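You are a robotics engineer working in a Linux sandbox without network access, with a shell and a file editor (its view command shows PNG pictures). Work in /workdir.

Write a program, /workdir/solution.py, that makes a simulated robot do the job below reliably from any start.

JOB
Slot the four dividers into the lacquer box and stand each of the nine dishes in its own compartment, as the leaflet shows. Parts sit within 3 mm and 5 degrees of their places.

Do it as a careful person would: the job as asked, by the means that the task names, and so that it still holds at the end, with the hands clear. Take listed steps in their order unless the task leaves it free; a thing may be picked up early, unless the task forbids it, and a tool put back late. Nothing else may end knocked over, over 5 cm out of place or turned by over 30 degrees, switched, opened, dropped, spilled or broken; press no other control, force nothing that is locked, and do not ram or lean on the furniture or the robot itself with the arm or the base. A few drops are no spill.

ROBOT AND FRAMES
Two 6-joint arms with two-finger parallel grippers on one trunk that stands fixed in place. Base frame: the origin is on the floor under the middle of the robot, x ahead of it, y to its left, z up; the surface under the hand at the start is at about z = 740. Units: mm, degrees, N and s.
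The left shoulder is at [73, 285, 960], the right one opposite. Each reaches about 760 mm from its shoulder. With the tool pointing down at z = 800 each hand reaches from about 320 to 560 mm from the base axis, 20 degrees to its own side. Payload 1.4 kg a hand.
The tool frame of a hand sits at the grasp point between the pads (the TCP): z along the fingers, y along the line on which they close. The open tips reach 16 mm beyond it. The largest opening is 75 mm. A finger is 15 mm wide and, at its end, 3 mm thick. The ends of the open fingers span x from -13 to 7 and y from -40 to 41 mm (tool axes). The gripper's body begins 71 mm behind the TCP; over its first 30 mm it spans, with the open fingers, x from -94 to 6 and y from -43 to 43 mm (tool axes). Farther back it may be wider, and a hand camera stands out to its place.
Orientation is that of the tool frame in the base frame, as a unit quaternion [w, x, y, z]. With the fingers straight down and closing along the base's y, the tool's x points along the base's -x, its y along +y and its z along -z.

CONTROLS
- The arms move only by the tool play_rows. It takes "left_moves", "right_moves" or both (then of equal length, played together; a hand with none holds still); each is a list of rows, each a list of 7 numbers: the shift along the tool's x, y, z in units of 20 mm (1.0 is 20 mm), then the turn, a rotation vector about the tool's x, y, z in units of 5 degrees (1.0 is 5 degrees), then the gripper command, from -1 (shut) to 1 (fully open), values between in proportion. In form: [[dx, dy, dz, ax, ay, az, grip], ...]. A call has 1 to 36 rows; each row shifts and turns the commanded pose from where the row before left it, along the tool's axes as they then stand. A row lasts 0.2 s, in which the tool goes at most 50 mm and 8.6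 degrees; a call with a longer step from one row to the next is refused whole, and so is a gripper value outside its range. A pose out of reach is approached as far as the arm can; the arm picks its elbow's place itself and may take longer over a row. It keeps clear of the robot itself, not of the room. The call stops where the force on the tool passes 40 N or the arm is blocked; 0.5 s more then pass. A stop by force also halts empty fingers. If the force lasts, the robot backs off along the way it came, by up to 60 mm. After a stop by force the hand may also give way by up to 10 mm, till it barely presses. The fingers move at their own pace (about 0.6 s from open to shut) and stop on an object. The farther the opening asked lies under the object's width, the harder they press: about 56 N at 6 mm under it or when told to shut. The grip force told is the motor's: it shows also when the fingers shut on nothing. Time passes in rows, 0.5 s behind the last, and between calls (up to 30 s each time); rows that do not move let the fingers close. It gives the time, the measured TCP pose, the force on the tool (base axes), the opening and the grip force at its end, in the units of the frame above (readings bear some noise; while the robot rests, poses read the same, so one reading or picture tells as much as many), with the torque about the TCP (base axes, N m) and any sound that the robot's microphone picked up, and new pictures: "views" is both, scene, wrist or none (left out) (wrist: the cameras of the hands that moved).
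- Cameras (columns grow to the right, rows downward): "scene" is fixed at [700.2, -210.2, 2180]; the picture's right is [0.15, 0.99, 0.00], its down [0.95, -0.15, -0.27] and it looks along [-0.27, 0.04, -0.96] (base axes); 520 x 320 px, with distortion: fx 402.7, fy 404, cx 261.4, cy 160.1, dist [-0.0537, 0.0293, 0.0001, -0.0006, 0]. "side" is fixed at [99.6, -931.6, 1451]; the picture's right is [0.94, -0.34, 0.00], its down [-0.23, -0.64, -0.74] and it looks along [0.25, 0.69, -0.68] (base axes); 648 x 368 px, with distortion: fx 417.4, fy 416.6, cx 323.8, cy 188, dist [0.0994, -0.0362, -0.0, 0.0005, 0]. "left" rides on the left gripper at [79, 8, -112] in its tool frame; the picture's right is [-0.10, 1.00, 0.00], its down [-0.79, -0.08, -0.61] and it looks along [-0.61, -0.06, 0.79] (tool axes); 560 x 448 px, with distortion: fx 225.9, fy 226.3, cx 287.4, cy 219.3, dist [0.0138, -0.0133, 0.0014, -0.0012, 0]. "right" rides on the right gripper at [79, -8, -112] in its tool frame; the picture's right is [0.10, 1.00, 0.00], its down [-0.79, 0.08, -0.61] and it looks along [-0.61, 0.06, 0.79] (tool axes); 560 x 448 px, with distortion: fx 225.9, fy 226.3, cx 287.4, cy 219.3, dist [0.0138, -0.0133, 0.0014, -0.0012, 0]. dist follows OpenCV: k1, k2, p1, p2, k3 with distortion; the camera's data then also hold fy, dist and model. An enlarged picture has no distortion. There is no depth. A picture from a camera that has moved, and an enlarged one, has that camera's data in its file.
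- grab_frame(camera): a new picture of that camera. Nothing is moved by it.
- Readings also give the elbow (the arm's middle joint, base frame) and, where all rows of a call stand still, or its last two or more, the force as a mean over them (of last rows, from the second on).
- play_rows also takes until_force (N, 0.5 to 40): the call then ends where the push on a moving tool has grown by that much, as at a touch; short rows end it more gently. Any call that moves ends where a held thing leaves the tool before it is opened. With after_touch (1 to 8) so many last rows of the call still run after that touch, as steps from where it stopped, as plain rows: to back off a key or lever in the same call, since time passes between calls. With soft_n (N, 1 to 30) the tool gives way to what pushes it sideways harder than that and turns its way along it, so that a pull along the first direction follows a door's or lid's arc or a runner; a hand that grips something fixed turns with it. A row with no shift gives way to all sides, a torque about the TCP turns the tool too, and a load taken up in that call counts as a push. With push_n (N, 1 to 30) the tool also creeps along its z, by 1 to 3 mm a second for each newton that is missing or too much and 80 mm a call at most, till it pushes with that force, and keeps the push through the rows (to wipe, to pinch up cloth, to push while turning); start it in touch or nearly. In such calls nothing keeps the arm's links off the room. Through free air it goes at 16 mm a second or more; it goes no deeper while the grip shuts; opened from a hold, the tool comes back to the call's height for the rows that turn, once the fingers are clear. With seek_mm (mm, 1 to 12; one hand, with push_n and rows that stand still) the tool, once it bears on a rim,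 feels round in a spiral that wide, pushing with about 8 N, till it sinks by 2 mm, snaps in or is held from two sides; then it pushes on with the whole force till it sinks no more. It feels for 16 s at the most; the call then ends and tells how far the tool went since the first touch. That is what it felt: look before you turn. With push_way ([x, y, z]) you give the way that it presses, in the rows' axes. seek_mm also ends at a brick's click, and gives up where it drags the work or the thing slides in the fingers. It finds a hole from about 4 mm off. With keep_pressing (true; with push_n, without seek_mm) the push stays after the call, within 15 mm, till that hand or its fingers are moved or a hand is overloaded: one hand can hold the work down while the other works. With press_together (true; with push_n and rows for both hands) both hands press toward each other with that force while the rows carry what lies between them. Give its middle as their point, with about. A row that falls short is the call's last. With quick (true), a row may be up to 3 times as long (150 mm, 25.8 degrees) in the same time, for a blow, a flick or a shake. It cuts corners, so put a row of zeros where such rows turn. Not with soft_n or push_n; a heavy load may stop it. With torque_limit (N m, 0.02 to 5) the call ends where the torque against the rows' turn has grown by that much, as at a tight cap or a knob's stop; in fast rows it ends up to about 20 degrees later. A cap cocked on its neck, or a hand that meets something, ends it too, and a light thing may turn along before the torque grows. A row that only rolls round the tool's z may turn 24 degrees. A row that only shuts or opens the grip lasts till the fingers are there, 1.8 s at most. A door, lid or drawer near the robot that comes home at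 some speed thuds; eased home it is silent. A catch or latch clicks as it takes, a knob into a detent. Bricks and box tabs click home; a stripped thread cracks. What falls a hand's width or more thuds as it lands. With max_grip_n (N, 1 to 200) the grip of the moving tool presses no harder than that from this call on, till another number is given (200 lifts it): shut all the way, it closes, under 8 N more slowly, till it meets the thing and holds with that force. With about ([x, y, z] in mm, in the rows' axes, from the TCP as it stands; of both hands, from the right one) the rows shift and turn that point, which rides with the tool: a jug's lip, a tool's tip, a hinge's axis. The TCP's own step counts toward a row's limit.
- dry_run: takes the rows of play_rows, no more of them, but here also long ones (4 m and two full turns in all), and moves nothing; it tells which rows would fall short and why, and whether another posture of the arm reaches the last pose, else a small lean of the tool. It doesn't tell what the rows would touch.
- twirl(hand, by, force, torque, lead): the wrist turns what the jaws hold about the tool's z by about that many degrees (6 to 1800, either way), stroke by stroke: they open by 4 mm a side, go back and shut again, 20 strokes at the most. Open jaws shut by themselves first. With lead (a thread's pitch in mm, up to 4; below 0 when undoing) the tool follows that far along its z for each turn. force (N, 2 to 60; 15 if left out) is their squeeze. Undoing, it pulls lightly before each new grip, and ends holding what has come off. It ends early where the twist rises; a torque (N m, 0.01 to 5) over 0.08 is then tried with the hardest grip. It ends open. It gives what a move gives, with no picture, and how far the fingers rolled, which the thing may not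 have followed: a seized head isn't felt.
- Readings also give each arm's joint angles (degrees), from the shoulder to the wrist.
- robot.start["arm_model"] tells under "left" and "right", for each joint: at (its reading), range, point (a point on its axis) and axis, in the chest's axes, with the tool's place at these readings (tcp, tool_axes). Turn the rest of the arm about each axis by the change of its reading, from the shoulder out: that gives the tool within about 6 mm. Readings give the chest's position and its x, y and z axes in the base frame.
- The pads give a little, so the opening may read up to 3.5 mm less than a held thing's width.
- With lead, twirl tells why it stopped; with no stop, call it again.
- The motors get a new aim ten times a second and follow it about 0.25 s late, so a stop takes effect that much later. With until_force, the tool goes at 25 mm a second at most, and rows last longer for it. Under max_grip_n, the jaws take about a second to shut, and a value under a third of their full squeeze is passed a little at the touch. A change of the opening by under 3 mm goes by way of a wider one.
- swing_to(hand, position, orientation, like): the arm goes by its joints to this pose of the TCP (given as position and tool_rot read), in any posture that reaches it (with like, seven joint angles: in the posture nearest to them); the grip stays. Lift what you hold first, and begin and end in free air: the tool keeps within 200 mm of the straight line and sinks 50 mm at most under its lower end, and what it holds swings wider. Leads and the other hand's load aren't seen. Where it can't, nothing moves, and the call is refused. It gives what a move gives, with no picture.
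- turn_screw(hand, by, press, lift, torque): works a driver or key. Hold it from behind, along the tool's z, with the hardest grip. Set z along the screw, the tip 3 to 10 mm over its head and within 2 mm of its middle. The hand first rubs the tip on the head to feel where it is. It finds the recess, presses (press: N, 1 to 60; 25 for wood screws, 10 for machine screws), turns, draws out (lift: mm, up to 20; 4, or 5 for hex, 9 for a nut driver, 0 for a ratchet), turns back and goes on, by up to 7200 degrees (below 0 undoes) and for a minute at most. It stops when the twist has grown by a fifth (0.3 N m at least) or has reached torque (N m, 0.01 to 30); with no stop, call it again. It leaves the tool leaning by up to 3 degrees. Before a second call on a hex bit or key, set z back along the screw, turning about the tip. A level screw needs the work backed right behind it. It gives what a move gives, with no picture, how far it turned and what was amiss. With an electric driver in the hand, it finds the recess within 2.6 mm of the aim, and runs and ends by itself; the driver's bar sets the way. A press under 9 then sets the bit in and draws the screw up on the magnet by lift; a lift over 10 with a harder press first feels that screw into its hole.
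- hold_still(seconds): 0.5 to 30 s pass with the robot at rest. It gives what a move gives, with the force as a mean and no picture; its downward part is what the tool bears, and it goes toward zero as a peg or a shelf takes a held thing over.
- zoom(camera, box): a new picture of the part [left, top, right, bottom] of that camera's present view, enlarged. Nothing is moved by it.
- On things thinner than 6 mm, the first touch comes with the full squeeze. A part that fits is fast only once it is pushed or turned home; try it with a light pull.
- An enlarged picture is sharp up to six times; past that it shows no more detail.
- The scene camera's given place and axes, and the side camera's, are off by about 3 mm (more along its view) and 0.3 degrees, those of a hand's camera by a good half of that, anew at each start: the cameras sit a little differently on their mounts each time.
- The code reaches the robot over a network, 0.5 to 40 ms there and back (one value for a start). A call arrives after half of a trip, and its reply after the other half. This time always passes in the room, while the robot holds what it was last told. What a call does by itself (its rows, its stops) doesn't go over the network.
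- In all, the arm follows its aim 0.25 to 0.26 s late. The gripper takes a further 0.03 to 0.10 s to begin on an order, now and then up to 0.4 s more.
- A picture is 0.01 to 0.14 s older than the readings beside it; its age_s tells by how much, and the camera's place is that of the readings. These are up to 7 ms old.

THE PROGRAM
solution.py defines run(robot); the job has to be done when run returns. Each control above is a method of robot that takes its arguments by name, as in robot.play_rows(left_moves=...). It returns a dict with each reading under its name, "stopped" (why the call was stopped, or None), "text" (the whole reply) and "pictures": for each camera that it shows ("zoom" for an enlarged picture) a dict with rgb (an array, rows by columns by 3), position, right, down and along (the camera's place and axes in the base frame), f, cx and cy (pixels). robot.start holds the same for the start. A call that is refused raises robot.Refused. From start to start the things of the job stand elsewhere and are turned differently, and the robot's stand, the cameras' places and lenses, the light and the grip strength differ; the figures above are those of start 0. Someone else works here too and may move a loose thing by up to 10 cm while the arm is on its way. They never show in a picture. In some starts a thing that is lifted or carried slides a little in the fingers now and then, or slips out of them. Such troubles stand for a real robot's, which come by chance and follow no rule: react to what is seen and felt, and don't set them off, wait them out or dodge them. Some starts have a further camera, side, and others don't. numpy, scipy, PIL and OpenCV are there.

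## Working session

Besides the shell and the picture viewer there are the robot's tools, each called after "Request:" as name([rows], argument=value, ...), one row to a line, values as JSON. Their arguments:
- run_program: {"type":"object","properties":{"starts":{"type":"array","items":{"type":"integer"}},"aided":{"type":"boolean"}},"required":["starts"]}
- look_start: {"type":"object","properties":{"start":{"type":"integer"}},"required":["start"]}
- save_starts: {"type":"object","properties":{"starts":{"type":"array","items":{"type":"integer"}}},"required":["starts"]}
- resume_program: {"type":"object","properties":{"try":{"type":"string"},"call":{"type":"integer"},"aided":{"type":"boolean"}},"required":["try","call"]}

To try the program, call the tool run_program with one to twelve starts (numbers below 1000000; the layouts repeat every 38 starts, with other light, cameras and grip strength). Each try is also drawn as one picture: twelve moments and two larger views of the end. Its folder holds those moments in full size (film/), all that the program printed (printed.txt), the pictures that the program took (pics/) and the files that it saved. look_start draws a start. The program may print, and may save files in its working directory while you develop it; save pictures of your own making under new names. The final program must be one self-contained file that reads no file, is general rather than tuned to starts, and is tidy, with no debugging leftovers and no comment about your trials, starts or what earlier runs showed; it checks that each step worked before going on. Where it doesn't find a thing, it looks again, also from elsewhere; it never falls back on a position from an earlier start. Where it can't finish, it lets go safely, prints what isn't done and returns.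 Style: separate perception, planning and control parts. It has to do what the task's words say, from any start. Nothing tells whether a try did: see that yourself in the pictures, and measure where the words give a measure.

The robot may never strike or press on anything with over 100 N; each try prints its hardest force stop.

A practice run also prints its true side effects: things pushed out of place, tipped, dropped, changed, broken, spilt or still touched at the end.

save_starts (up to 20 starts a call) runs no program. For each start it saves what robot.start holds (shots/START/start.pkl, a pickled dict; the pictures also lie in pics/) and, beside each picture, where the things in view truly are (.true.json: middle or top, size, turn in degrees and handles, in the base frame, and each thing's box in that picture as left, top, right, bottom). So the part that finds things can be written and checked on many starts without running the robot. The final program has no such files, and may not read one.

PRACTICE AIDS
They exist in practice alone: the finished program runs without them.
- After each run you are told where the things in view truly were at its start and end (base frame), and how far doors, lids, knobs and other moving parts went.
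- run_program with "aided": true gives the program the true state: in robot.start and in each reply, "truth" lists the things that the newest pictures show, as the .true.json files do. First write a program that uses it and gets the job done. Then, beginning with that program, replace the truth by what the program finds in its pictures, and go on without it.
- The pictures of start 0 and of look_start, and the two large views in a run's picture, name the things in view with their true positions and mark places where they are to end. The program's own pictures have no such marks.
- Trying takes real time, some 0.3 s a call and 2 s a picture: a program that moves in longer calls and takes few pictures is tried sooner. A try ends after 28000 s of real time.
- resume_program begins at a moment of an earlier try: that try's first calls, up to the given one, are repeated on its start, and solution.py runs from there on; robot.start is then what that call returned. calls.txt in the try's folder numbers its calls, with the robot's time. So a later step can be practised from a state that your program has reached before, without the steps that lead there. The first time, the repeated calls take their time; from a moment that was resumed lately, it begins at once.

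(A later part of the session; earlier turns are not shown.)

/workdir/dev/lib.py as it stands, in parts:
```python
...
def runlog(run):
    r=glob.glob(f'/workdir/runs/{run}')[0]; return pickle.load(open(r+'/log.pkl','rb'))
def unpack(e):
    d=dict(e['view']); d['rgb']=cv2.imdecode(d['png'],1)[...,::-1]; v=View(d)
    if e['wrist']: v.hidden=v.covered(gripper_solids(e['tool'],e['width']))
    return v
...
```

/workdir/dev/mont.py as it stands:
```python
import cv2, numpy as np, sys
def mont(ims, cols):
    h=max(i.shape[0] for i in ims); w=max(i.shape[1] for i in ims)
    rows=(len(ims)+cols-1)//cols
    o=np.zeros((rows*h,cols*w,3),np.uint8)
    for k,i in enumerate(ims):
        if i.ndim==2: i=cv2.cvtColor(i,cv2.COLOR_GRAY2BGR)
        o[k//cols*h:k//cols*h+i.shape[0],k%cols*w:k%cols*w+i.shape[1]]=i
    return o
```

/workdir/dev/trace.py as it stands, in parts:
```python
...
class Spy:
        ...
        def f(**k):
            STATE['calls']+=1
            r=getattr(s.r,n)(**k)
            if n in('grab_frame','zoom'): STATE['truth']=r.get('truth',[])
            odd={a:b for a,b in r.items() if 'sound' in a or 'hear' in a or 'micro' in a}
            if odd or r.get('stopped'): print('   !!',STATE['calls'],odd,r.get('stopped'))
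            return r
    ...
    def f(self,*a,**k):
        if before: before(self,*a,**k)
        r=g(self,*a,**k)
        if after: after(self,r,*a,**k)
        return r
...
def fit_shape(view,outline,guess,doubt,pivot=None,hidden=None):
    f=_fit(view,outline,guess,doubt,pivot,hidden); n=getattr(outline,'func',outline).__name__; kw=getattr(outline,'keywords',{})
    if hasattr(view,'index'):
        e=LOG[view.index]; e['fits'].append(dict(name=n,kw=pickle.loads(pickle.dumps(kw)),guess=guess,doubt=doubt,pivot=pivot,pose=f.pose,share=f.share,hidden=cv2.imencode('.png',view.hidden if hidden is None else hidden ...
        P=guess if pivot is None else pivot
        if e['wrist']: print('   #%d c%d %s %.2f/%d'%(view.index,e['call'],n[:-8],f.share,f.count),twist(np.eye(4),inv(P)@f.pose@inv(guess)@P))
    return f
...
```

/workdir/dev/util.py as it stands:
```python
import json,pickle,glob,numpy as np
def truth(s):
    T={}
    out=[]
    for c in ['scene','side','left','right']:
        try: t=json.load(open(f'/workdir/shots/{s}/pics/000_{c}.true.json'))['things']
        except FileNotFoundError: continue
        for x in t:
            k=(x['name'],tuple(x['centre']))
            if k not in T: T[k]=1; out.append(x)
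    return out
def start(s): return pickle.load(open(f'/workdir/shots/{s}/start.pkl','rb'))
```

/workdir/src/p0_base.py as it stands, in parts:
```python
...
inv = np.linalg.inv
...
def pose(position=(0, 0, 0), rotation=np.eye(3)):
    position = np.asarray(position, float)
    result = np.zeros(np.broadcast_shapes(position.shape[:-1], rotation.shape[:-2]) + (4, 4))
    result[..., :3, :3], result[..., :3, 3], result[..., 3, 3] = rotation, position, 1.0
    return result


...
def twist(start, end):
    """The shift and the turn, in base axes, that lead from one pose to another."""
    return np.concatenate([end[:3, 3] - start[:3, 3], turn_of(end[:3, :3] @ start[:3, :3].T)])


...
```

```bash
cd /workdir; cat dev/trace.py dev/build.py dev/show.py dev/lib.py; ls runs; ls runs/012_start3 runs/012_start3/pics | head -80
```

```text
import pickle, sys, traceback
np.set_printoptions(precision=2,suppress=True,linewidth=200)
LOG=[]; STATE={'truth':[],'calls':0}
def packed(v):
    r,d,a,p=v.pose[:3].T
    return dict(png=cv2.imencode('.jpg',v.rgb.clip(0,255).astype(np.uint8)[...,::-1],[cv2.IMWRITE_JPEG_QUALITY,98,cv2.IMWRITE_JPEG_SAMPLING_FACTOR,cv2.IMWRITE_JPEG_SAMPLING_FACTOR_444])[1],position=p,right=r,down=d,along=a,f=v.focal[0],fy=v.focal[1],cx=v.centre[0],cy=v.centre[1],dist=v.distortion)
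class Spy:
    def __init__(s,r): s.r=r; s.start=r.start; s.Refused=r.Refused
    def __getattr__(s,n):
        def f(**k):
            STATE['calls']+=1
            r=getattr(s.r,n)(**k)
            if n in('grab_frame','zoom'): STATE['truth']=r.get('truth',[])
            odd={a:b for a,b in r.items() if 'sound' in a or 'hear' in a or 'micro' in a}
            if odd or r.get('stopped'): print('   !!',STATE['calls'],odd,r.get('stopped'))
            return r
        return f
def wrapm(cls,name,before=None,after=None):
    g=getattr(cls,name,None)
    if g is None: return
    def f(self,*a,**k):
        if before: before(self,*a,**k)
        r=g(self,*a,**k)
        if after: after(self,r,*a,**k)
        return r
    setattr(cls,name,f)
def _view(self,v,*a,**k):
    J=STATE['job']; A=self if isinstance(self,Arm) else J.arm; v.index=len(LOG)
    LOG.append(dict(view=packed(v),wrist=isinstance(self,Arm),side=A.side,tool=A.tool,joints=A.joints,width=A.width,truth=STATE['truth'],held=J.held,fits=[],call=STATE['calls'],filled=list(J.layout.filled),dishes=dict(J.layout.dishes),box=J.layout.box,racked=list(J.layout.racked),leaflet=J.layout.leaflet,errors={s:m.errors for s,m in J.models.items()}))
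wrapm(Arm,'look',after=_view); wrapm(Job,'table_view',after=_view); wrapm(Job,'box_view',after=_view)
_fit=fit_shape
def fit_shape(view,outline,guess,doubt,pivot=None,hidden=None):
    f=_fit(view,outline,guess,doubt,pivot,hidden); n=getattr(outline,'func',outline).__name__; kw=getattr(outline,'keywords',{})
    if hasattr(view,'index'):
        e=LOG[view.index]; e['fits'].append(dict(name=n,kw=pickle.loads(pickle.dumps(kw)),guess=guess,doubt=doubt,pivot=pivot,pose=f.pose,share=f.share,hidden=cv2.imencode('.png',view.hidden if hidden is None else hidden)[1] if e['wrist'] else None))
        P=guess if pivot is None else pivot
        if e['wrist']: print('   #%d c%d %s %.2f/%d'%(view.index,e['call'],n[:-8],f.share,f.count),twist(np.eye(4),inv(P)@f.pose@inv(guess)@P))
    return f
def _st0(self,*a,**k): STATE['q']=self.joints
def _st1(self,r,goal,focus=np.eye(4),*a,**k): print('      step',self.aim-STATE['q'],'miss',self.miss(goal,focus),'F',self.force.round())
wrapm(Arm,'step',_st0,_st1)
wrapm(Arm,'grip',after=lambda s,r,o,*a,**k:print('   grip',o,'->',s.width))
wrapm(Job,'calibrate',after=lambda s,r,side:print('CAL',side,len(s.arm.model.sightings),s.arm.model.errors))
def _mv(m): return '%s lean %d cost %.1f firm %d yaw %d>%d at %s'%(m.side,round(np.degrees(np.arcsin(m.grasp.tool[0,2]))),m.cost,m.grasp.firm,yaw_of(m.pick.spin),yaw_of(m.put.spin),apply(m.grasp.tool,8*Z))
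wrapm(Job,'fetch_bar',before=lambda s,kind,bar,m,*a:print('FETCH',kind,'c%d'%STATE['calls'],_mv(m)))
wrapm(Job,'fetch_dish',before=lambda s,n,m:print('FETCH',n,'c%d'%STATE['calls'],_mv(m),'to',m.target[:3,3]))
wrapm(Job,'insert_bar',before=lambda s,*a:print('INSERT c%d'%STATE['calls']))
wrapm(Job,'deliver_dish',before=lambda s,*a:print('DELIVER c%d'%STATE['calls']))
wrapm(Job,'__init__',before=lambda s,*a:STATE.update(job=s))
wrapm(Trouble,'__init__',before=lambda s,*a:print('TROUBLE c%d'%STATE['calls'],*a))
_run=run
def run(robot):
    try: _run(Spy(robot))
    except Exception: traceback.print_exc(file=sys.stdout)
    pickle.dump(LOG,open('log.pkl','wb'))
    print(' '*3000)
import glob,sys
parts=[open(f).read().strip('\n') for f in sorted(glob.glob('/workdir/src/p*.py'))+['/workdir/dev/'+a+'.py' for a in sys.argv[1:]]]
open('/workdir/solution.py','w').write('\n\n\n'.join(parts)+'\n')
compile(open('/workdir/solution.py').read(),'solution.py','exec')
# show.py run idx,idx,... [scale] [x0,y0,x1,y1] [nomarks]
from lib import *
L=runlog(sys.argv[1]); sc=float(sys.argv[3]) if len(sys.argv)>3 else 1
b=[int(int(x)*sc) for x in (sys.argv[4] if len(sys.argv)>4 else '0,0,560,330').split(',')]
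ims=[]
for i in map(int,sys.argv[2].split(',')):
    im=np.ascontiguousarray(shown(L[i],sc,len(sys.argv)<6)[b[1]:b[3],b[0]:b[2]]); cv2.putText(im,str(i),(3,15),0,.5,(255,255,255)); ims.append(im)
cv2.imwrite('/workdir/dev/a.png',mont(ims,max(1,min(len(ims),1700//ims[0].shape[1]))))
import glob,sys,pickle,json,time
sys.path.insert(0,'/workdir/dev')
from mont import mont
import util
for _f in sorted(glob.glob('/workdir/src/p*.py')): exec(compile(open(_f).read(),_f,'exec'))
np.set_printoptions(precision=2,suppress=True,linewidth=180)
def rpose(r,s):
    q=r[s+'_tool_rot']; return pose(r[s+'_position'],Rotation.from_quat(list(q[1:])+[q[0]]).as_matrix())
def draw(view,sets,mask=None,scale=1):
    im=np.ascontiguousarray(view.rgb[...,::-1].astype(np.uint8))
    if mask is not None: im[cv2.morphologyEx(mask,cv2.MORPH_GRADIENT,np.ones((2,2)))>0]=(255,0,255)
    im=cv2.resize(im,None,fx=scale,fy=scale,interpolation=cv2.INTER_CUBIC)
    for (fn,T),col in zip(sets,[(0,255,0),(255,255,0),(0,255,255),(255,0,0)]*9):
        p=view.project(apply(T,fn(apply(inv(T),view.pose[:3,3]))[:,0])); p=p[view.shows(p)]
        for u in (p+.5)*scale-.5: cv2.circle(im,tuple(np.round(u*8).astype(int)),4,col,-1,cv2.LINE_AA,3)
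    return im
def load(f):
    d=json.load(open(f[:-4]+'.json')); d['rgb']=cv2.imread(f)[...,::-1]; return d
def truths(run):
    L=pickle.load(open(run+'/log.pkl','rb')); return L
def surveys():
    import os
    for r in sorted(glob.glob('/workdir/runs/010_*')+glob.glob('/workdir/runs/008_*')):
        s=int(r.split('start')[1]); f=f'/workdir/dev/cache/mosaic{s}.pkl'
        if not os.path.exists(f):
            L=pickle.load(open(r+'/log.pkl','rb')); v=stitched(View(L['scene']),[View(t) for t in L['tiles']],3)
            os.makedirs('/workdir/dev/cache',exist_ok=True); pickle.dump(packed(v),open(f,'wb'))
        yield s,View(pickle.load(open(f,'rb'))),util.truth(s)
def packed(v):
    r,d,a,p=v.pose[:3].T
    return dict(rgb=v.rgb.clip(0,255).astype(np.uint8),position=p,right=r,down=d,along=a,f=v.focal[0],fy=v.focal[1],cx=v.centre[0],cy=v.centre[1],dist=v.distortion)
def runlog(run):
    r=glob.glob(f'/workdir/runs/{run}')[0]; return pickle.load(open(r+'/log.pkl','rb'))
def unpack(e):
    d=dict(e['view']); d['rgb']=cv2.imdecode(d['png'],1)[...,::-1]; v=View(d)
    if e['wrist']: v.hidden=v.covered(gripper_solids(e['tool'],e['width']))
    return v
def shown(e,scale=1,marks=True):
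    v=unpack(e); im=draw(v,[(partial(globals()[f['name']],**f['kw']),f['pose']) for f in e['fits'][-(3 if e['wrist'] else 40):] if f['name'] in globals() and marks],None,scale); return im
003_start2
004_start2
005_start2
006_start3
007_start3
008_start0
008_start15
009_start3
009_start7
010_start12
010_start17
010_start22
010_start24
010_start28
010_start34
010_start6
010_start7
011_start3
012_start3
runs/012_start3:
calls.txt
film
film.png
log.pkl
pics
printed.txt
solution.py

runs/012_start3/pics:
000_left.json
000_left.png
000_right.json
000_right.png
000_scene.json
000_scene.png
000_side.json
000_side.png
010_scene.json
010_scene.png
011_zoom.json
011_zoom.png
012_zoom.json
012_zoom.png
013_zoom.json
013_zoom.png
014_zoom.json
014_zoom.png
015_zoom.json
015_zoom.png
016_zoom.json
016_zoom.png
017_zoom.json
017_zoom.png
018_zoom.json
018_zoom.png
019_zoom.json
019_zoom.png
023_right.json
023_right.png
026_right.json
026_right.png
029_right.json
029_right.png
031_right.json
031_right.png
034_right.json
034_right.png
036_right.json
036_right.png
039_right.json
039_right.png
041_right.json
041_right.png
045_scene.json
045_scene.png
046_zoom.json
046_zoom.png
047_zoom.json
047_zoom.png
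048_zoom.json
048_zoom.png
049_zoom.json
049_zoom.png
050_zoom.json
050_zoom.png
051_zoom.json
051_zoom.png
052_zoom.json
052_zoom.png
053_zoom.json
053_zoom.png
054_zoom.json
054_zoom.png
058_left.json
058_left.png
061_left.json
061_left.png
064_left.json
064_left.png
```

```bash
cd /workdir; wc runs/012_start3/printed.txt; grep -n FETCH runs/012_start3/printed.txt; awk '/FETCH/{c++} c>=1' runs/012_start3/printed.txt | cut -c1-200 | head -150
```

```text
  231  3339 21422 runs/012_start3/printed.txt
22:FETCH plain c74 left lean 0 cost 0.5 firm 1 yaw 0>180 at [-55.   0.  17.]
83:FETCH plain c134 left lean 0 cost 0.4 firm 1 yaw 0>180 at [-55.   0.  17.]
136:FETCH black c186 left lean 5 cost 1.3 firm 1 yaw 0>0 at [-69.   0.  17.]
189:FETCH black c228 left lean 5 cost 1.3 firm 1 yaw 0>0 at [-69.   0.  17.]
FETCH plain c74 left lean 0 cost 0.5 firm 1 yaw 0>180 at [-55.   0.  17.]
   #19 c76 bar 1.00/226 [-1.63  5.01  1.22  0.14  0.01  0.04]
      step [ 0.65  1.83  2.29 -4.28  0.79 -0.19] miss [ 2.05  0.05  0.29 -0.23 -0.19 -0.02] F [-1. -0.  0.]
      step [ 0.    2.5   1.67 -3.99  0.    0.  ] miss [ 0.05  0.68  0.92 -0.24  0.   -0.02] F [-2.  0.  0.]
   #20 c79 bar 0.83/172 [-0.25 -0.9  -0.31 -0.11  0.   -0.26]
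      step [-0.25  0.17  0.    0.    0.    0.  ] miss [-0.08  0.31  0.95 -0.08  0.13  0.02] F [-2.  0. -0.]
   #21 c81 bar 0.88/172 [ 0.3  -1.23 -0.29 -0.12  0.01 -0.22]
      step [-0.25  0.17  0.   -0.25  0.    0.  ] miss [-1.36 -0.29 -1.25  0.05  0.45 -0.03] F [-2.  0.  1.]
      step [ 0.   -0.23  0.   -0.17  0.    0.  ] miss [-0.12  0.23 -1.62  0.19  0.12  0.  ] F [1. 1. 0.]
      step [ 0.   -0.25  0.    0.16 -0.11  0.  ] miss [-0.47  0.78 -1.33  0.18  0.15  0.1 ] F [2. 0. 0.]
      step [ 0.   -0.2   0.    0.   -0.25  0.  ] miss [-0.72  0.44 -1.45  0.13  0.28  0.06] F [-3. -0.  0.]
      step [ 0.   -0.24  0.    0.   -0.15  0.  ] miss [-0.59  0.81 -1.36  0.05  0.25  0.13] F [ 0. -0. -1.]
   #22 c87 bar 0.96/168 [ 0.12  0.92 -0.36 -0.13  0.    0.35]
   grip 0 -> 4.2
      step [ 0.   -2.05  0.    1.69  0.    0.  ] miss [ 0.71 -0.33  0.15  0.1  -0.65 -0.07] F [ 1. -0.  0.]
      step [ 0.19 -3.15 -2.89  6.26 -0.32  0.  ] miss [ 0.97  0.96  0.86 -0.21  0.3   0.08] F [-0. -0.  1.]
INSERT c90
   #23 c92 bar 0.98/81 [ 0.74  0.03 -0.01 -0.17  0.03 -0.16]
   #23 c92 box 0.94/357 [-0.15  0.77  0.6   0.09  0.2   0.16]
      step [ 2.14 -5.14 13.13 -9.41 -2.21 -2.27] miss [-0.2   1.59 -0.89  0.33 -0.09  0.36] F [-0. -0.  0.]
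      step [-0.17  0.    0.    0.34  0.   -0.19] miss [ 0.3   1.15 -0.7   0.29  0.04  0.03] F [-0.  0. -1.]
   #24 c95 box 0.93/274 [-0.38 -1.2   0.48 -0.05  0.21  0.02]
      step [-0.16  0.46  0.    0.    0.    0.18] miss [ 0.11  1.46  2.88  0.1  -0.15  0.22] F [ 1. -0. -1.]
      step [-0.13  0.39  0.    0.    0.    0.  ] miss [ 0.48  0.63  3.07 -0.06 -0.02  0.13] F [-4.  3. -0.]
      step [ 0.    0.33  0.    0.   -0.1  -0.17] miss [ 0.05 -1.12 -1.46 -0.81  0.04 -0.03] F [-3.  3. -1.]
      step [ 0.   -0.23  0.    0.    0.23  0.  ] miss [-1.04 -1.33  0.02 -0.81  0.43 -0.05] F [-2.  2. -0.]
      step [ 0.    0.    0.   -0.38  0.    0.  ] miss [-0.56 -1.04  0.3  -0.66  0.39 -0.1 ] F [ 1. -1.  0.]
   #25 c101 box 0.93/270 [-0.86 -0.35 -0.18 -0.08 -0.    0.01]
      step [ 0.    0.    0.   -0.36 -0.14  0.13] miss [-1.06 -0.15 -0.53 -0.7   0.26 -0.15] F [-0. -0. -0.]
      step [-0.06  0.    0.   -0.23  0.    0.24] miss [-0.08 -0.93 -0.52 -0.66  0.22  0.05] F [-1.  0. -1.]
      step [ 0.    0.    0.   -0.18  0.14  0.  ] miss [ 0.17 -1.13 -0.49 -0.62  0.17  0.11] F [ 3. -1. -1.]
      step [ 0.    0.    0.   -0.19  0.23  0.  ] miss [ 0.32 -0.76 -0.23 -0.49  0.23  0.05] F [ 3. -1.  0.]
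      step [ 0.07  0.    0.    0.    0.   -0.18] miss [-0.02 -1.04 -1.58 -0.5   0.24  0.06] F [ 1. -0. -1.]
   #26 c107 box 0.94/269 [ 0.07 -0.13  0.1  -0.   -0.05 -0.03]
      step [ 0.07 -0.23  0.    0.    0.    0.  ] miss [ 0.25 -0.94  1.01 -0.4   0.22 -0.11] F [-4.  3. -1.]
      step [ 0.11  0.    0.   -0.18  0.    0.  ] miss [ 0.01  0.19  1.26 -0.17  0.13 -0.02] F [-1.  1. -1.]
      step [0.   0.   0.   0.   0.   0.05] miss [-0.12  0.39  1.6  -0.13  0.11  0.  ] F [ 2. -2. -0.]
      step [ 0.    0.    0.    0.   -0.12  0.  ] miss [-0.39  0.27  1.48 -0.25  0.07  0.07] F [-2.  1. -1.]
      step [ 0.    0.    0.    0.   -0.15  0.  ] miss [-0.11 -0.13  1.79 -0.32  0.05  0.03] F [ 1. -2.  1.]
   #27 c113 box 0.93/271 [ 0.63  0.53 -0.07 -0.09 -0.04 -0.07]
      step [ 0.09  0.    0.    0.    0.   -0.09] miss [-0.35 -1.    1.2  -0.55  0.18 -0.07] F [-0. -0. -0.]
      step [ 0.    0.    0.   -0.23  0.    0.  ] miss [ 0.28 -0.82  1.72 -0.51  0.26 -0.18] F [-3.  2. -1.]
      step [ 0.2   0.    0.   -0.18 -0.24  0.  ] miss [ 0.19  0.2   1.9  -0.49 -0.12  0.04] F [ 1. -1. -1.]
      step [0.   0.14 0.   0.   0.   0.  ] miss [ 0.22  0.55  2.94 -0.59 -0.17  0.12] F [-3.  2.  0.]
      step [ 0.    0.27  0.    0.    0.   -0.1 ] miss [ 0.01  0.82  1.93 -0.65 -0.12 -0.18] F [-2.  1.  0.]
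   #28 c119 box 0.93/271 [ 0.44  0.21 -0.    0.1   0.05 -0.  ]
      step [0.   0.2  0.   0.   0.   0.15] miss [ 0.01  0.7   1.06 -0.53 -0.17 -0.03] F [-1.  0. -0.]
      step [0.   0.   0.   0.   0.   0.17] miss [ 0.31  0.57  1.07 -0.51 -0.2   0.03] F [-1.  0.  0.]
      step [0.   0.16 0.   0.   0.   0.  ] miss [ 0.44  0.06  0.36 -0.58 -0.16 -0.01] F [-2.  2. -0.]
      step [0.   0.   0.   0.   0.12 0.  ] miss [ 0.79  0.27  0.28 -0.48 -0.13 -0.06] F [-1.  1.  0.]
      step [0.   0.   0.   0.   0.2  0.18] miss [ 0.51  0.24  0.25 -0.51 -0.12 -0.03] F [-2.  2. -0.]
      step [ 0.    1.12  0.   -0.69  0.    0.  ] miss [ 0.67 -0.26 -0.71 -0.96  0.22 -0.05] F [-6.  4. -0.]
   #29 c126 box 0.94/257 [-0.89 -0.32 -0.2   0.06 -0.03  0.01]
      step [ 0.24  0.    0.    0.36  0.   -0.2 ] miss [ 1.04  0.94  0.01 -0.96  0.3  -0.04] F [-0.  0. -1.]
   #30 c128 box 0.94/256 [ 0.9   0.59  0.31 -0.04  0.03 -0.09]
      step [ 0.17  1.76  0.   -0.99  0.    0.  ] miss [ 1.99 -0.34  1.82 -1.37  0.47 -0.02] F [-4.  3.  1.]
   #31 c130 box 0.91/232 [-0.15 -0.23  0.13  0.02  0.03  0.01]
      step [-1.11  1.52  0.   -1.22  2.95  1.15] miss [ 0.28  0.54  6.94  0.04 -0.5  -0.06] F [-5.  4.  1.]
   #32 c132 box 0.92/225 [-0.14  0.35  0.17 -0.09 -0.03  0.04]
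   grip 14 -> 14.0
      step [ 0.   -2.93 -4.11  7.04  0.    0.  ] miss [-1.22  0.89  5.34 -0.07 -0.03  0.08] F [0. 1. 0.]
FETCH plain c134 left lean 0 cost 0.4 firm 1 yaw 0>180 at [-55.   0.  17.]
   #33 c136 bar 1.00/233 [-0.83  3.02  1.19  0.15 -0.01 -0.04]
      step [ 0.46  2.21  2.17 -3.86  0.   -0.66] miss [-1.56  0.26 -0.37 -0.08  0.14  0.18] F [0. 1. 0.]
      step [ 0.    3.23  0.   -3.    0.   -0.21] miss [ 0.86  0.29 -1.04  0.01  0.47 -0.18] F [-1. -0.  0.]
   #34 c139 bar 0.99/169 [-0.1  -0.51 -0.61 -0.18 -0.   -0.16]
   grip 0 -> 4.0
      step [ 0.   -1.99  0.    1.64  0.    0.  ] miss [-0.49  0.19  0.28 -0.16 -0.34 -0.02] F [-1.  0. -0.]
      step [-0.17 -3.49 -1.98  5.4   0.    0.  ] miss [ 2.45  0.21 -1.14 -0.05  0.32  0.08] F [-4.  0. -1.]
INSERT c142
   #35 c144 bar 0.95/84 [-0.07  0.04 -0.03 -0.2   0.03 -0.23]
   #35 c144 box 0.93/444 [ 0.03  2.21 -1.95  1.23 -0.05  0.18]
      step [ 2.75 -2.76  6.54 -5.61 -3.13 -2.73] miss [ 1.51  3.26 -0.25  0.46 -0.26 -0.12] F [ 2. -0.  0.]
      step [ 0.    0.    0.    0.64 -0.24  0.12] miss [-1.05 -0.6   0.41 -0.46  0.09  0.16] F [ 0.  0. -1.]
   #36 c147 box 0.93/360 [-0.12 -0.16  0.94 -0.18  0.09  0.15]
      step [-0.24  0.6   0.   -0.64  0.3   0.  ] miss [-0.71 -0.25 -0.87 -0.71  0.32  0.2 ] F [-1.  0. -1.]
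      step [-0.06 -0.2   0.    0.    0.    0.  ] miss [ 0.34  0.47  1.26 -0.5   0.1   0.15] F [ 1. -1.  1.]
      step [0.   0.15 0.   0.   0.   0.  ] miss [ 0.53  0.75  1.16 -0.44  0.04  0.17] F [ 1. -1.  0.]
      step [0.   0.21 0.   0.   0.   0.  ] miss [ 1.34  0.88  0.52 -0.4   0.01  0.11] F [ 1. -0.  0.]
      step [ 0.    0.    0.    0.33  0.   -0.12] miss [-1.09 -0.41  1.31 -0.88  0.47 -0.11] F [-0.  0. -1.]
   #37 c153 box 0.92/350 [ 0.18  0.25  0.22 -0.04  0.07 -0.03]
      step [ 0.    0.    0.   -0.32  0.    0.19] miss [ 1.01  1.74  0.7  -0.43 -0.12  0.03] F [-1.  1. -1.]
      step [ 0.    0.    0.    0.39 -0.13  0.  ] miss [ 0.51 -0.14  1.1  -0.79  0.01  0.06] F [ 0. -1. -1.]
      step [0.   0.   0.   0.   0.13 0.  ] miss [ 0.47 -0.07  1.38 -0.61  0.25 -0.08] F [ 0.  0. -0.]
      step [0.07 0.   0.   0.   0.   0.  ] miss [ 0.59  0.17  1.14 -0.61  0.14 -0.01] F [ 1. -1.  0.]
      step [0.06 0.   0.   0.   0.   0.  ] miss [ 0.22  0.44  1.16 -0.6   0.13  0.07] F [-0.  1. -0.]
   #38 c159 box 0.92/355 [ 0.16 -0.13  0.04  0.01 -0.   -0.02]
      step [0.   0.16 0.   0.   0.   0.  ] miss [ 0.53 -0.04  1.3  -0.67  0.3  -0.06] F [ 2. -1. -1.]
      step [0.07 0.   0.   0.   0.   0.  ] miss [-0.26 -1.1   1.67 -0.94  0.43 -0.03] F [-1.  1. -1.]
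      step [ 0.09  0.    0.   -0.27  0.    0.  ] miss [ 0.31  1.5   1.44 -0.56  0.08  0.15] F [-1.  1.  0.]
      step [-0.13  0.32  0.    0.    0.    0.  ] miss [ 1.67  1.08 -0.25 -0.55  0.06 -0.05] F [ 3. -2.  0.]
      step [0.08 0.   0.   0.36 0.   0.  ] miss [-1.41  0.64  0.35 -0.89  0.4   0.28] F [-1.  2.  1.]
   #39 c165 box 0.92/351 [ 0.21 -0.05  0.06  0.07  0.03 -0.04]
      step [-0.22  0.    0.    0.    0.    0.  ] miss [ 0.89  1.69  1.63 -0.66  0.2   0.08] F [ 0. -0. -1.]
      step [ 0.    0.22  0.    0.19 -0.18  0.  ] miss [ 0.74  0.16 -1.13 -1.21  0.58  0.  ] F [ 2. -2. -1.]
      step [0.08 0.   0.   0.   0.   0.  ] miss [ 0.87  0.93 -0.52 -1.13  0.65  0.04] F [-2.  2. -0.]
      step [0.   0.   0.   0.21 0.   0.  ] miss [ 0.36  0.08 -0.24 -1.29  0.81  0.01] F [-2.  2. -0.]
      step [ 0.14  0.    0.    0.   -0.22  0.  ] miss [ 0.14  0.56 -0.45 -1.27  0.66  0.24] F [-1.  1.  0.]
   #40 c171 box 0.93/347 [-0.64 -0.39 -0.02 -0.08 -0.    0.05]
      step [-0.15  0.    0.    0.    0.    0.  ] miss [ 0.81  0.54 -0.26 -1.31  0.62 -0.  ] F [ 0.  1. -0.]
      step [0.06 0.   0.   0.   0.   0.13] miss [ 0.34  0.9  -0.25 -1.3   0.62  0.2 ] F [ 0. -0.  0.]
      step [ 0.    0.    0.    0.17 -0.17 -0.12] miss [ 0.03  0.7  -0.2  -1.42  0.63  0.02] F [ 1. -0.  0.]
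      step [ 0.    0.    0.    0.   -0.11  0.1 ] miss [ 0.53  0.57 -0.03 -1.32  0.59  0.17] F [-0. -0. -0.]
      step [0.   0.   0.   0.   0.   0.03] miss [ 0.63  0.2  -0.24 -1.44  0.59  0.17] F [-2.  2. -0.]
      step [ 0.    1.18  0.   -0.65  0.   -0.13] miss [ 2.2   1.39  0.7  -1.51  0.53 -0.08] F [ 0.  0. -0.]
   #41 c178 box 0.91/339 [-0.03 -0.29 -0.08  0.05  0.    0.08]
      step [ 0.63  0.    0.    1.02 -0.68 -0.64] miss [ 2.82  0.73 -0.09 -2.37  0.25  0.01] F [-2.  1. -1.]
   #42 c180 box 0.93/333 [ 1.31  0.97  0.23 -0.03  0.03 -0.15]
      step [ 0.12  2.11  0.   -0.93  0.64  0.  ] miss [ 5.62  3.84  3.9  -2.19  0.18 -0.3 ] F [-1.  1.  0.]
   #43 c182 box 0.91/310 [-0.72 -0.83  0.14 -0.07  0.09  0.14]
      step [-1.4   2.04  0.   -0.57  2.96  1.59] miss [ 4.25  3.19 11.88 -0.61 -0.56 -0.13] F [0. 0. 4.]
   #44 c184 box 0.92/297 [-1.69 -0.18 -0.32 -0.   -0.17  0.09]
   grip 14 -> 14.0
      step [ 0.   -3.82 -3.3   7.12  0.    0.  ] miss [-1.07  2.18 -0.28 -0.1  -0.11 -0.  ] F [ 1. -2.  0.]
FETCH black c186 left lean 5 cost 1.3 firm 1 yaw 0>0 at [-69.   0.  17.]
   #45 c188 bar 0.98/171 [ 4.15  3.99 -2.36 -0.54  0.01 -0.16]
      step [ 0.67  4.47  0.   -3.29 -1.23 -0.63] miss [ 0.96 -0.08  1.27  0.02  0.14  0.07] F [-0. -1. -1.]
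      step [ 0.    2.82  1.69 -4.65  0.    0.  ] miss [-0.7  -0.85 -0.5  -0.01  0.17 -0.09] F [ 1.  0. -0.]
   #46 c191 bar 0.77/115 [ 2.   -0.41 -1.3  -0.21 -0.   -0.45]
      step [ 0.    0.    0.   -0.47 -0.11 -0.36] miss [ 0.02 -0.82  0.35  0.32 -0.45  0.13] F [0. 0. 0.]
      step [ 0.23  0.    0.    0.17 -0.27 -0.34] miss [-0.9  -1.8   0.45 -0.2  -0.26 -0.08] F [ 0.  0. -0.]
      step [ 0.17  0.    0.    0.    0.23 -0.11] miss [-0.86  0.1   0.4  -0.07 -0.34 -0.03] F [ 0.  0. -1.]
   #47 c195 bar 0.66/118 [-0.04  0.31 -0.91 -0.13  0.   -0.05]
   grip 0 -> 4.2
      step [ 0.   -2.16  0.    1.78  0.    0.  ] miss [ 0.23  0.09 -0.75  0.17 -0.51  0.08] F [-2. -0.  0.]
      step [ 0.14 -2.8  -3.56  7.4  -0.3  -0.25] miss [ 0.45  0.57 -0.55 -0.14 -0.18 -0.11] F [ 2. -0. -0.]
INSERT c198
   #48 c200 bar 0.65/48 [ 0.45 -1.37  0.01 -0.05  0.01  0.03]
   #48 c200 box 0.65/417 [ 0.42 -5.64  1.48 -1.78 -0.42  0.13]
   #48 c200 box 0.65/417 [-2.77 -8.06  3.1  -0.75  0.08  0.1 ]
      step [-3.2  -1.77  6.45 -5.34  4.23  3.03] miss [-0.55 -0.05 -0.   -0.36  0.38 -0.09] F [-0. -1.  1.]
   #49 c202 box 0.63/381 [-0.39 -0.09  0.13  0.15 -0.24 -0.33]
   #49 c202 box 0.62/381 [-1.57 -0.98  0.79  0.53 -0.14 -0.37]
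      step [-0.17  0.33  0.   -0.3   0.73  0.53] miss [-1.26 -0.8   0.86  0.09  0.39  0.1 ] F [-1.  2. -0.]
      step [0.   0.   0.   0.   0.44 0.  ] miss [-0.29 -0.83  1.41  0.21  0.11  0.08] F [-1.  2. -1.]
      step [ 0.    0.    0.    0.    0.18 -0.16] miss [ 1.37 -0.32  1.52  0.29 -0.22 -0.16] F [ 0.  0. -1.]
      step [ 0.    0.3   0.    0.   -0.18  0.14] miss [ 1.06 -0.29  0.3   0.25  0.12  0.18] F [-1.  2. -1.]
      step [-0.11  0.    0.    0.    0.   -0.19] miss [ 0.95  0.01  0.28  0.27  0.12 -0.18] F [-3.  3. -1.]
   #50 c208 box 0.61/378 [-0.34  0.13  0.13 -0.03 -0.   -0.1 ]
   #50 c208 box 0.61/378 [-1.53 -0.76  0.78  0.35  0.13 -0.13]
      step [0.   0.   0.   0.14 0.   0.3 ] miss [ 0.65 -0.04  0.35  0.26  0.12 -0.06] F [ 0. -1. -1.]
      step [ 0.    0.    0.    0.   -0.11  0.  ] miss [ 1.19 -0.01  0.02  0.17  0.08 -0.08] F [ 2. -2.  1.]
      step [-0.1   0.    0.    0.17  0.    0.18] miss [-0.34 -0.65 -0.02  0.15  0.16 -0.17] F [ 0. -1. -0.]
      step [0.   0.   0.   0.   0.19 0.  ] miss [ 0.27 -0.64 -0.17  0.19 -0.04 -0.17] F [ 2. -2. -0.]
      step [0.   0.   0.   0.16 0.   0.12] miss [ 0.4  -1.26 -0.31  0.2  -0.    0.34] F [-0. -1.  1.]
   #51 c214 box 0.62/379 [ 0.37 -0.02  0.04 -0.    0.03  0.08]
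   #51 c214 box 0.63/379 [-0.82 -0.9   0.69  0.38  0.17  0.06]
      step [ 0.    0.    0.    0.2   0.   -0.38] miss [ 1.5  -1.22 -0.21  0.1  -0.04  0.31] F [-1.  0. -0.]
      step [-0.09  0.    0.    0.31  0.   -0.22] miss [-0.51 -0.42  0.13  0.31  0.11 -0.1 ] F [ 2. -2. -1.]
      step [0.09 0.   0.   0.   0.   0.  ] miss [-0.15 -0.26  0.06  0.36  0.02 -0.09] F [ 2. -4. -0.]
```

```bash
cd /workdir/dev; python3 show.py '012*' 28,29,30,31,32,40,41,42,43,44 3 190,0,370,170 nomarks
```

```text
(no output)
```

View /workdir/dev/a.png

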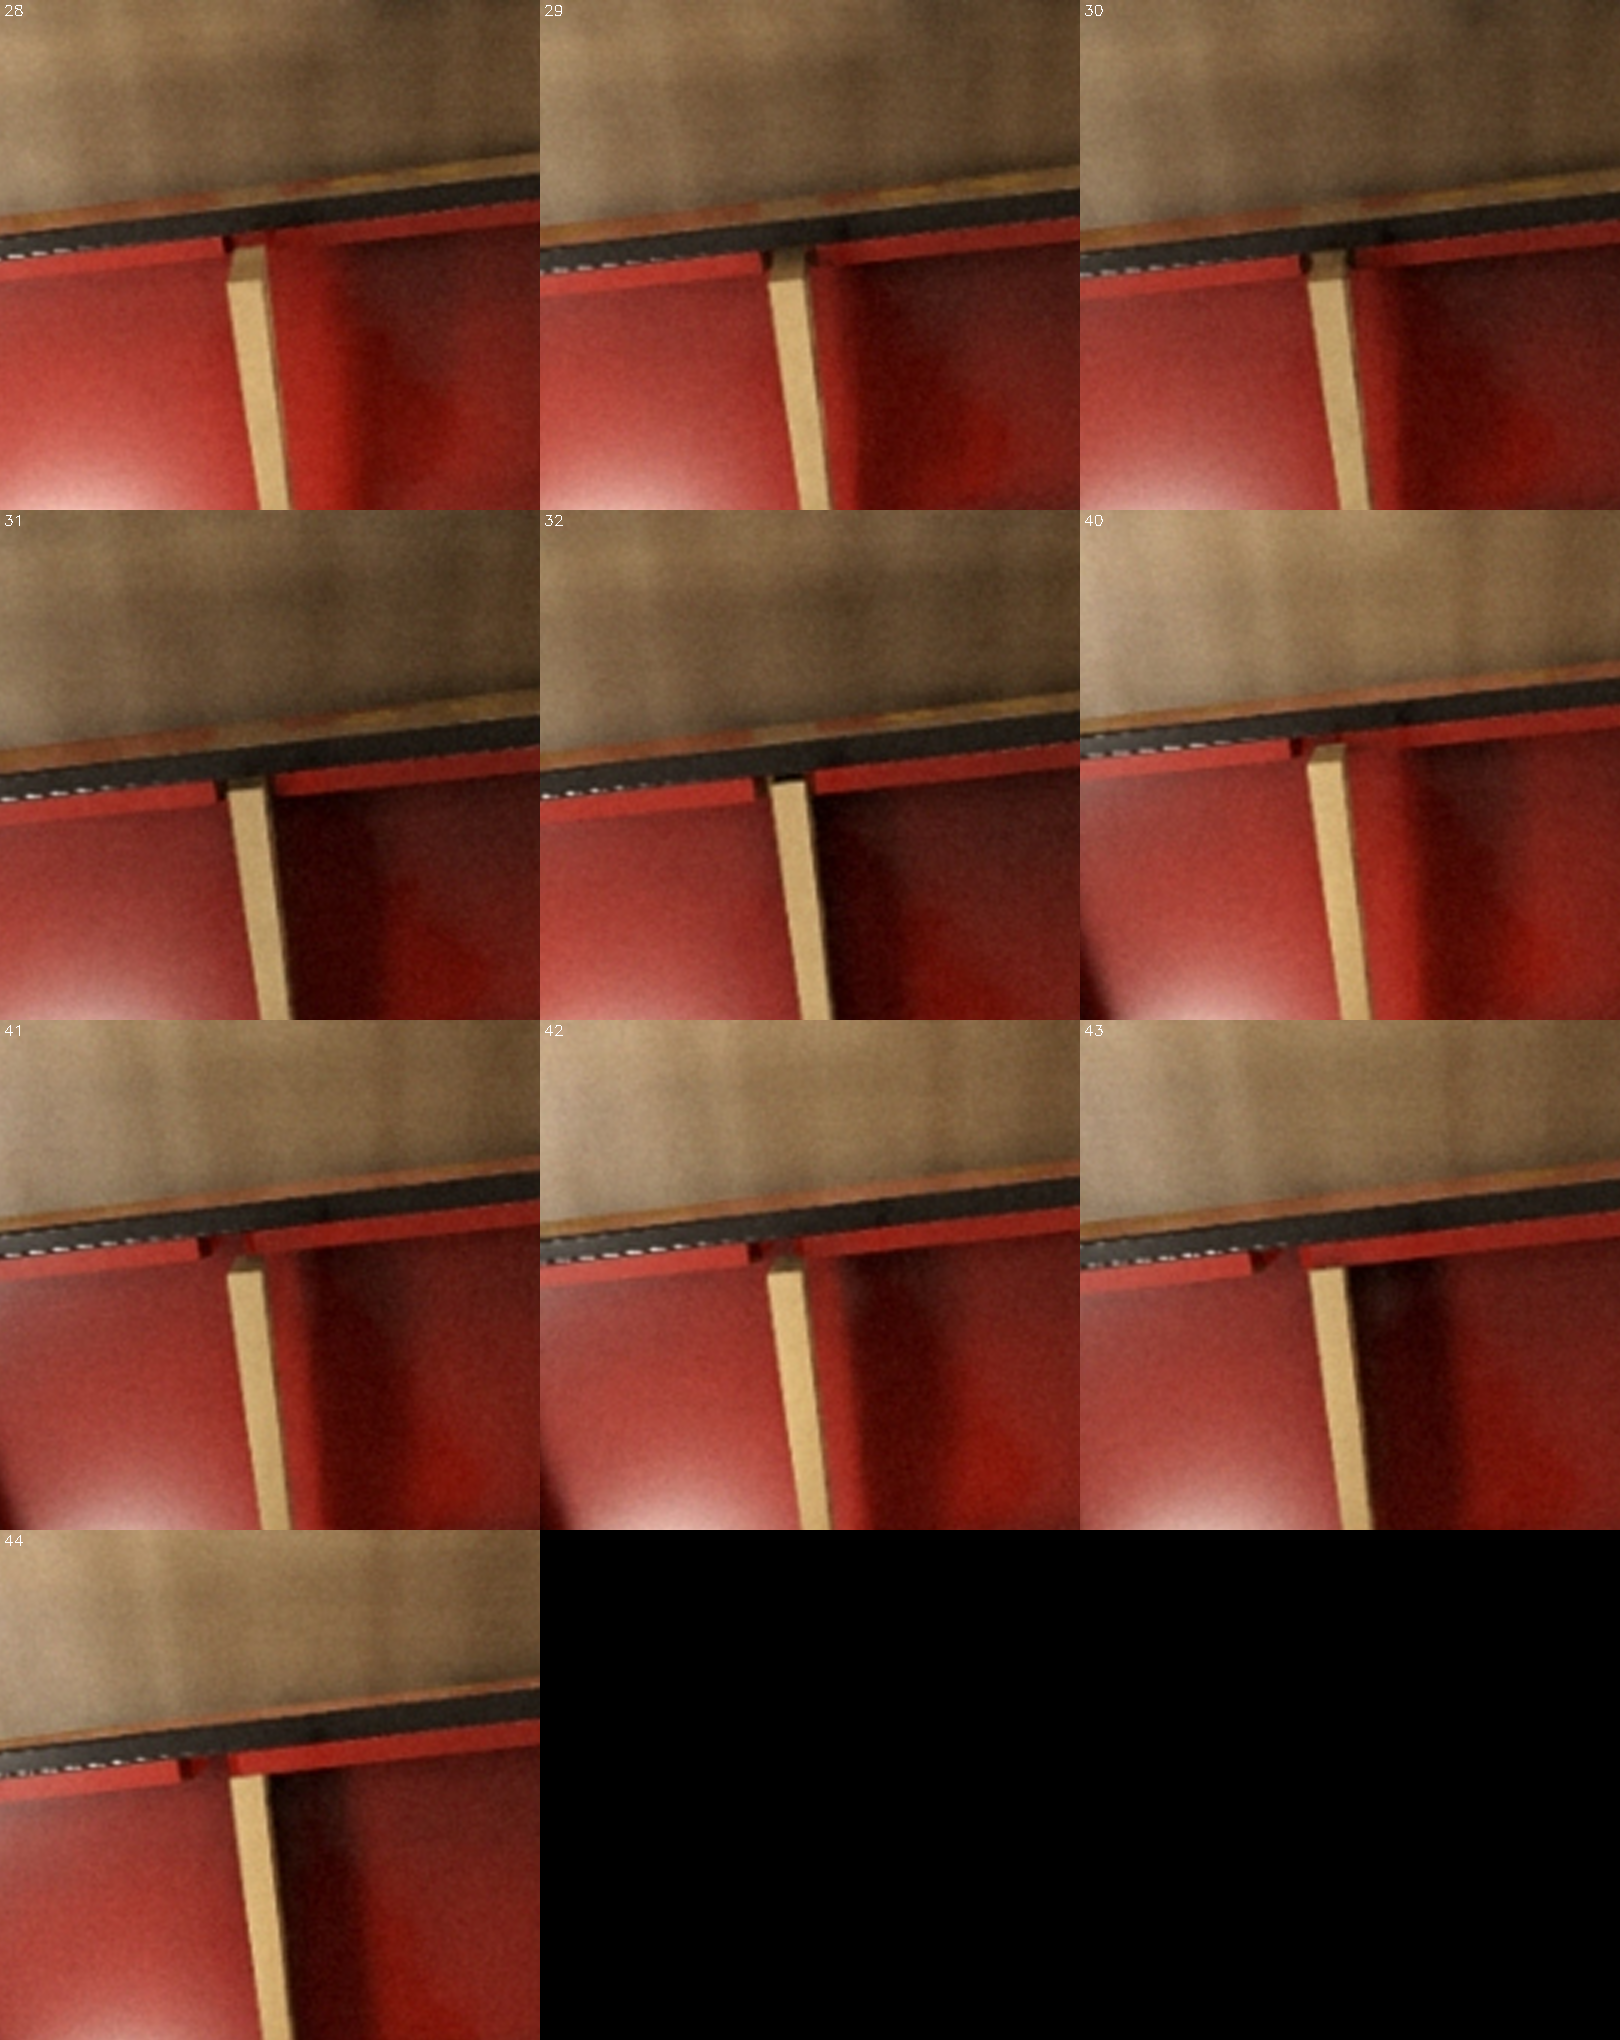

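```bash
cd /workdir/dev; cat > t10.py <<'E'
from lib import *
L=runlog('012*')
print([ (t.get('name'),{k:v for k,v in t.items() if k not in('name','box')}) for t in L[35]['truth']])
kind,slot=L[35]['filled'][0]
for i in (35,36,38,41,43,48,49):
    e=L[i]; v=unpack(e); f=[f for f in e['fits'] if f['name']=='box_outline'][0]
    hid=cv2.imdecode(f['hidden'],0)
    b=fit_shape(v,partial(box_outline,filled=[]),f['pose'],[3,3,3,1,1,1],e['tool'],hid)
    r=fit_shape(v,partial(bar_outline,kind='plain',ground='box'),b.pose@slot,[.5,.2,4,.3,1.5,.05],None,hid)
    print(i,b.share,twist(f['pose'],b.pose),r.share,r.count,twist(np.eye(4),inv(b.pose@slot)@r.pose))
E
python3 t10.py; python3 show.py '012*' 35,48 1.5 0,0,560,448 nomarks
```

```text
[('lacquer box', {'centre': [415.0, 1.0, 755.0], 'size': [246.0, 246.0, 30.0], 'yaw': -87.0, 'tilt': 0, 'foot_top_z': [740.0, 770.0]}), ('plain divider', {'centre': [455.0, 3.0, 758.0], 'size': [237.0, 5.0, 23.0], 'yaw': -87.0, 'tilt': 0, 'foot_top_z': [747.0, 770.0]}), ('black divider', {'centre': [465.0, 360.0, 755.0], 'size': [237.0, 5.0, 23.0], 'yaw': 0.0, 'tilt': 0, 'foot_top_z': [744.0, 767.0]}), ('plain divider', {'centre': [375.0, -14.0, 797.0], 'size': [237.0, 5.0, 23.0], 'yaw': -86.0, 'tilt': 1, 'foot_top_z': [784.0, 811.0]}), ('black divider', {'centre': [465.0, 260.0, 755.0], 'size': [237.0, 5.0, 23.0], 'yaw': 0.0, 'tilt': 0, 'foot_top_z': [744.0, 767.0]}), ('black bean dish', {'centre': [563.0, -436.0, 760.0], 'size': [51.0, 51.0, 40.0], 'yaw': 100.0, 'tilt': 0, 'foot_top_z': [740.0, 780.0]}), ('egg roll dish', {'centre': [732.0, -266.0, 760.0], 'size': [51.0, 51.0, 40.0], 'yaw': -129.0, 'tilt': 0, 'foot_top_z': [740.0, 780.0]}), ('kelp roll dish', {'centre': [348.0, -274.0, 764.0], 'size': [51.0, 51.0, 40.0], 'yaw': -16.0, 'tilt':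 0, 'foot_top_z': [744.0, 784.0]}), ('fish cake dish', {'centre': [553.0, -290.0, 764.0], 'size': [51.0, 51.0, 40.0], 'yaw': -40.0, 'tilt': 0, 'foot_top_z': [744.0, 784.0]}), ('prawn dish', {'centre': [348.0, -192.0, 764.0], 'size': [51.0, 51.0, 40.0], 'yaw': 58.0, 'tilt': 0, 'foot_top_z': [744.0, 784.0]}), ('chestnut dish', {'centre': [476.0, -448.0, 760.0], 'size': [51.0, 51.0, 40.0], 'yaw': 53.0, 'tilt': 0, 'foot_top_z': [740.0, 780.0]}), ('lotus root dish', {'centre': [463.0, -248.0, 764.0], 'size': [51.0, 51.0, 40.0], 'yaw': -166.0, 'tilt': 0, 'foot_top_z': [744.0, 784.0]}), ('salmon roe dish', {'centre': [595.0, -40.0, 760.0], 'size': [51.0, 51.0, 40.0], 'yaw': 117.0, 'tilt': 0, 'foot_top_z': [740.0, 780.0]}), ('carrot dish', {'centre': [363.0, -480.0, 760.0], 'size': [51.0, 51.0, 40.0], 'yaw': 106.0, 'tilt': 0, 'foot_top_z': [740.0, 780.0]}), ('divider tray', {'centre': [465.0, 285.0, 746.0], 'size': [250.0, 320.0, 13.0], 'yaw': -90.0, 'tilt': 0, 'foot_top_z': [740.0, 753.0]}), ('serving tray', {'centre': [448.0, -274.0, 746.0], 'size': [250.0, 320.0, 12.0], 'yaw': -90.0, 'tilt': 0, 'foot_top_z': [740.0, 752.0]})]
35 0.9532967032967034 [-0.94  0.04 -0.72  0.14 -0.99  0.05] 0.9606986899563319 229 [ 0.72 -0.03  3.52 -0.02 -0.09  0.01]
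36 0.9756944444444444 [-1.05  0.04 -0.7   0.21 -1.05  0.19] 0.9259259259259259 216 [ 0.45 -0.07  3.87 -0.04  0.04  0.01]
38 0.9715302491103203 [-1.1   0.04 -0.67  0.2  -1.05  0.18] 0.9339622641509434 212 [ 0.36 -0.07  3.97 -0.04  0.06  0.01]
41 0.9628252788104089 [-1.18  0.05 -0.6   0.18 -1.    0.19] 0.9264705882352942 204 [ 0.47 -0.06  4.03  0.03  0.06  0.01]
43 0.9563492063492064 [-1.15  0.06 -0.49  0.18 -0.88  0.2 ] 0.91005291005291 189 [ 0.45 -0.07  3.89  0.04  0.03  0.01]
48 0.8235294117647058 [-0.43  1.5   0.32 -1.48  0.18 -0.08] 0.9395604395604396 182 [ 0.52  0.13  3.37  0.01 -0.34 -0.01]
49 0.775 [-0.84  1.48  0.27 -1.43  0.39 -0.27] 0.94 150 [ 0.97  0.13  3.07  0.05 -0.07 -0.01]
```

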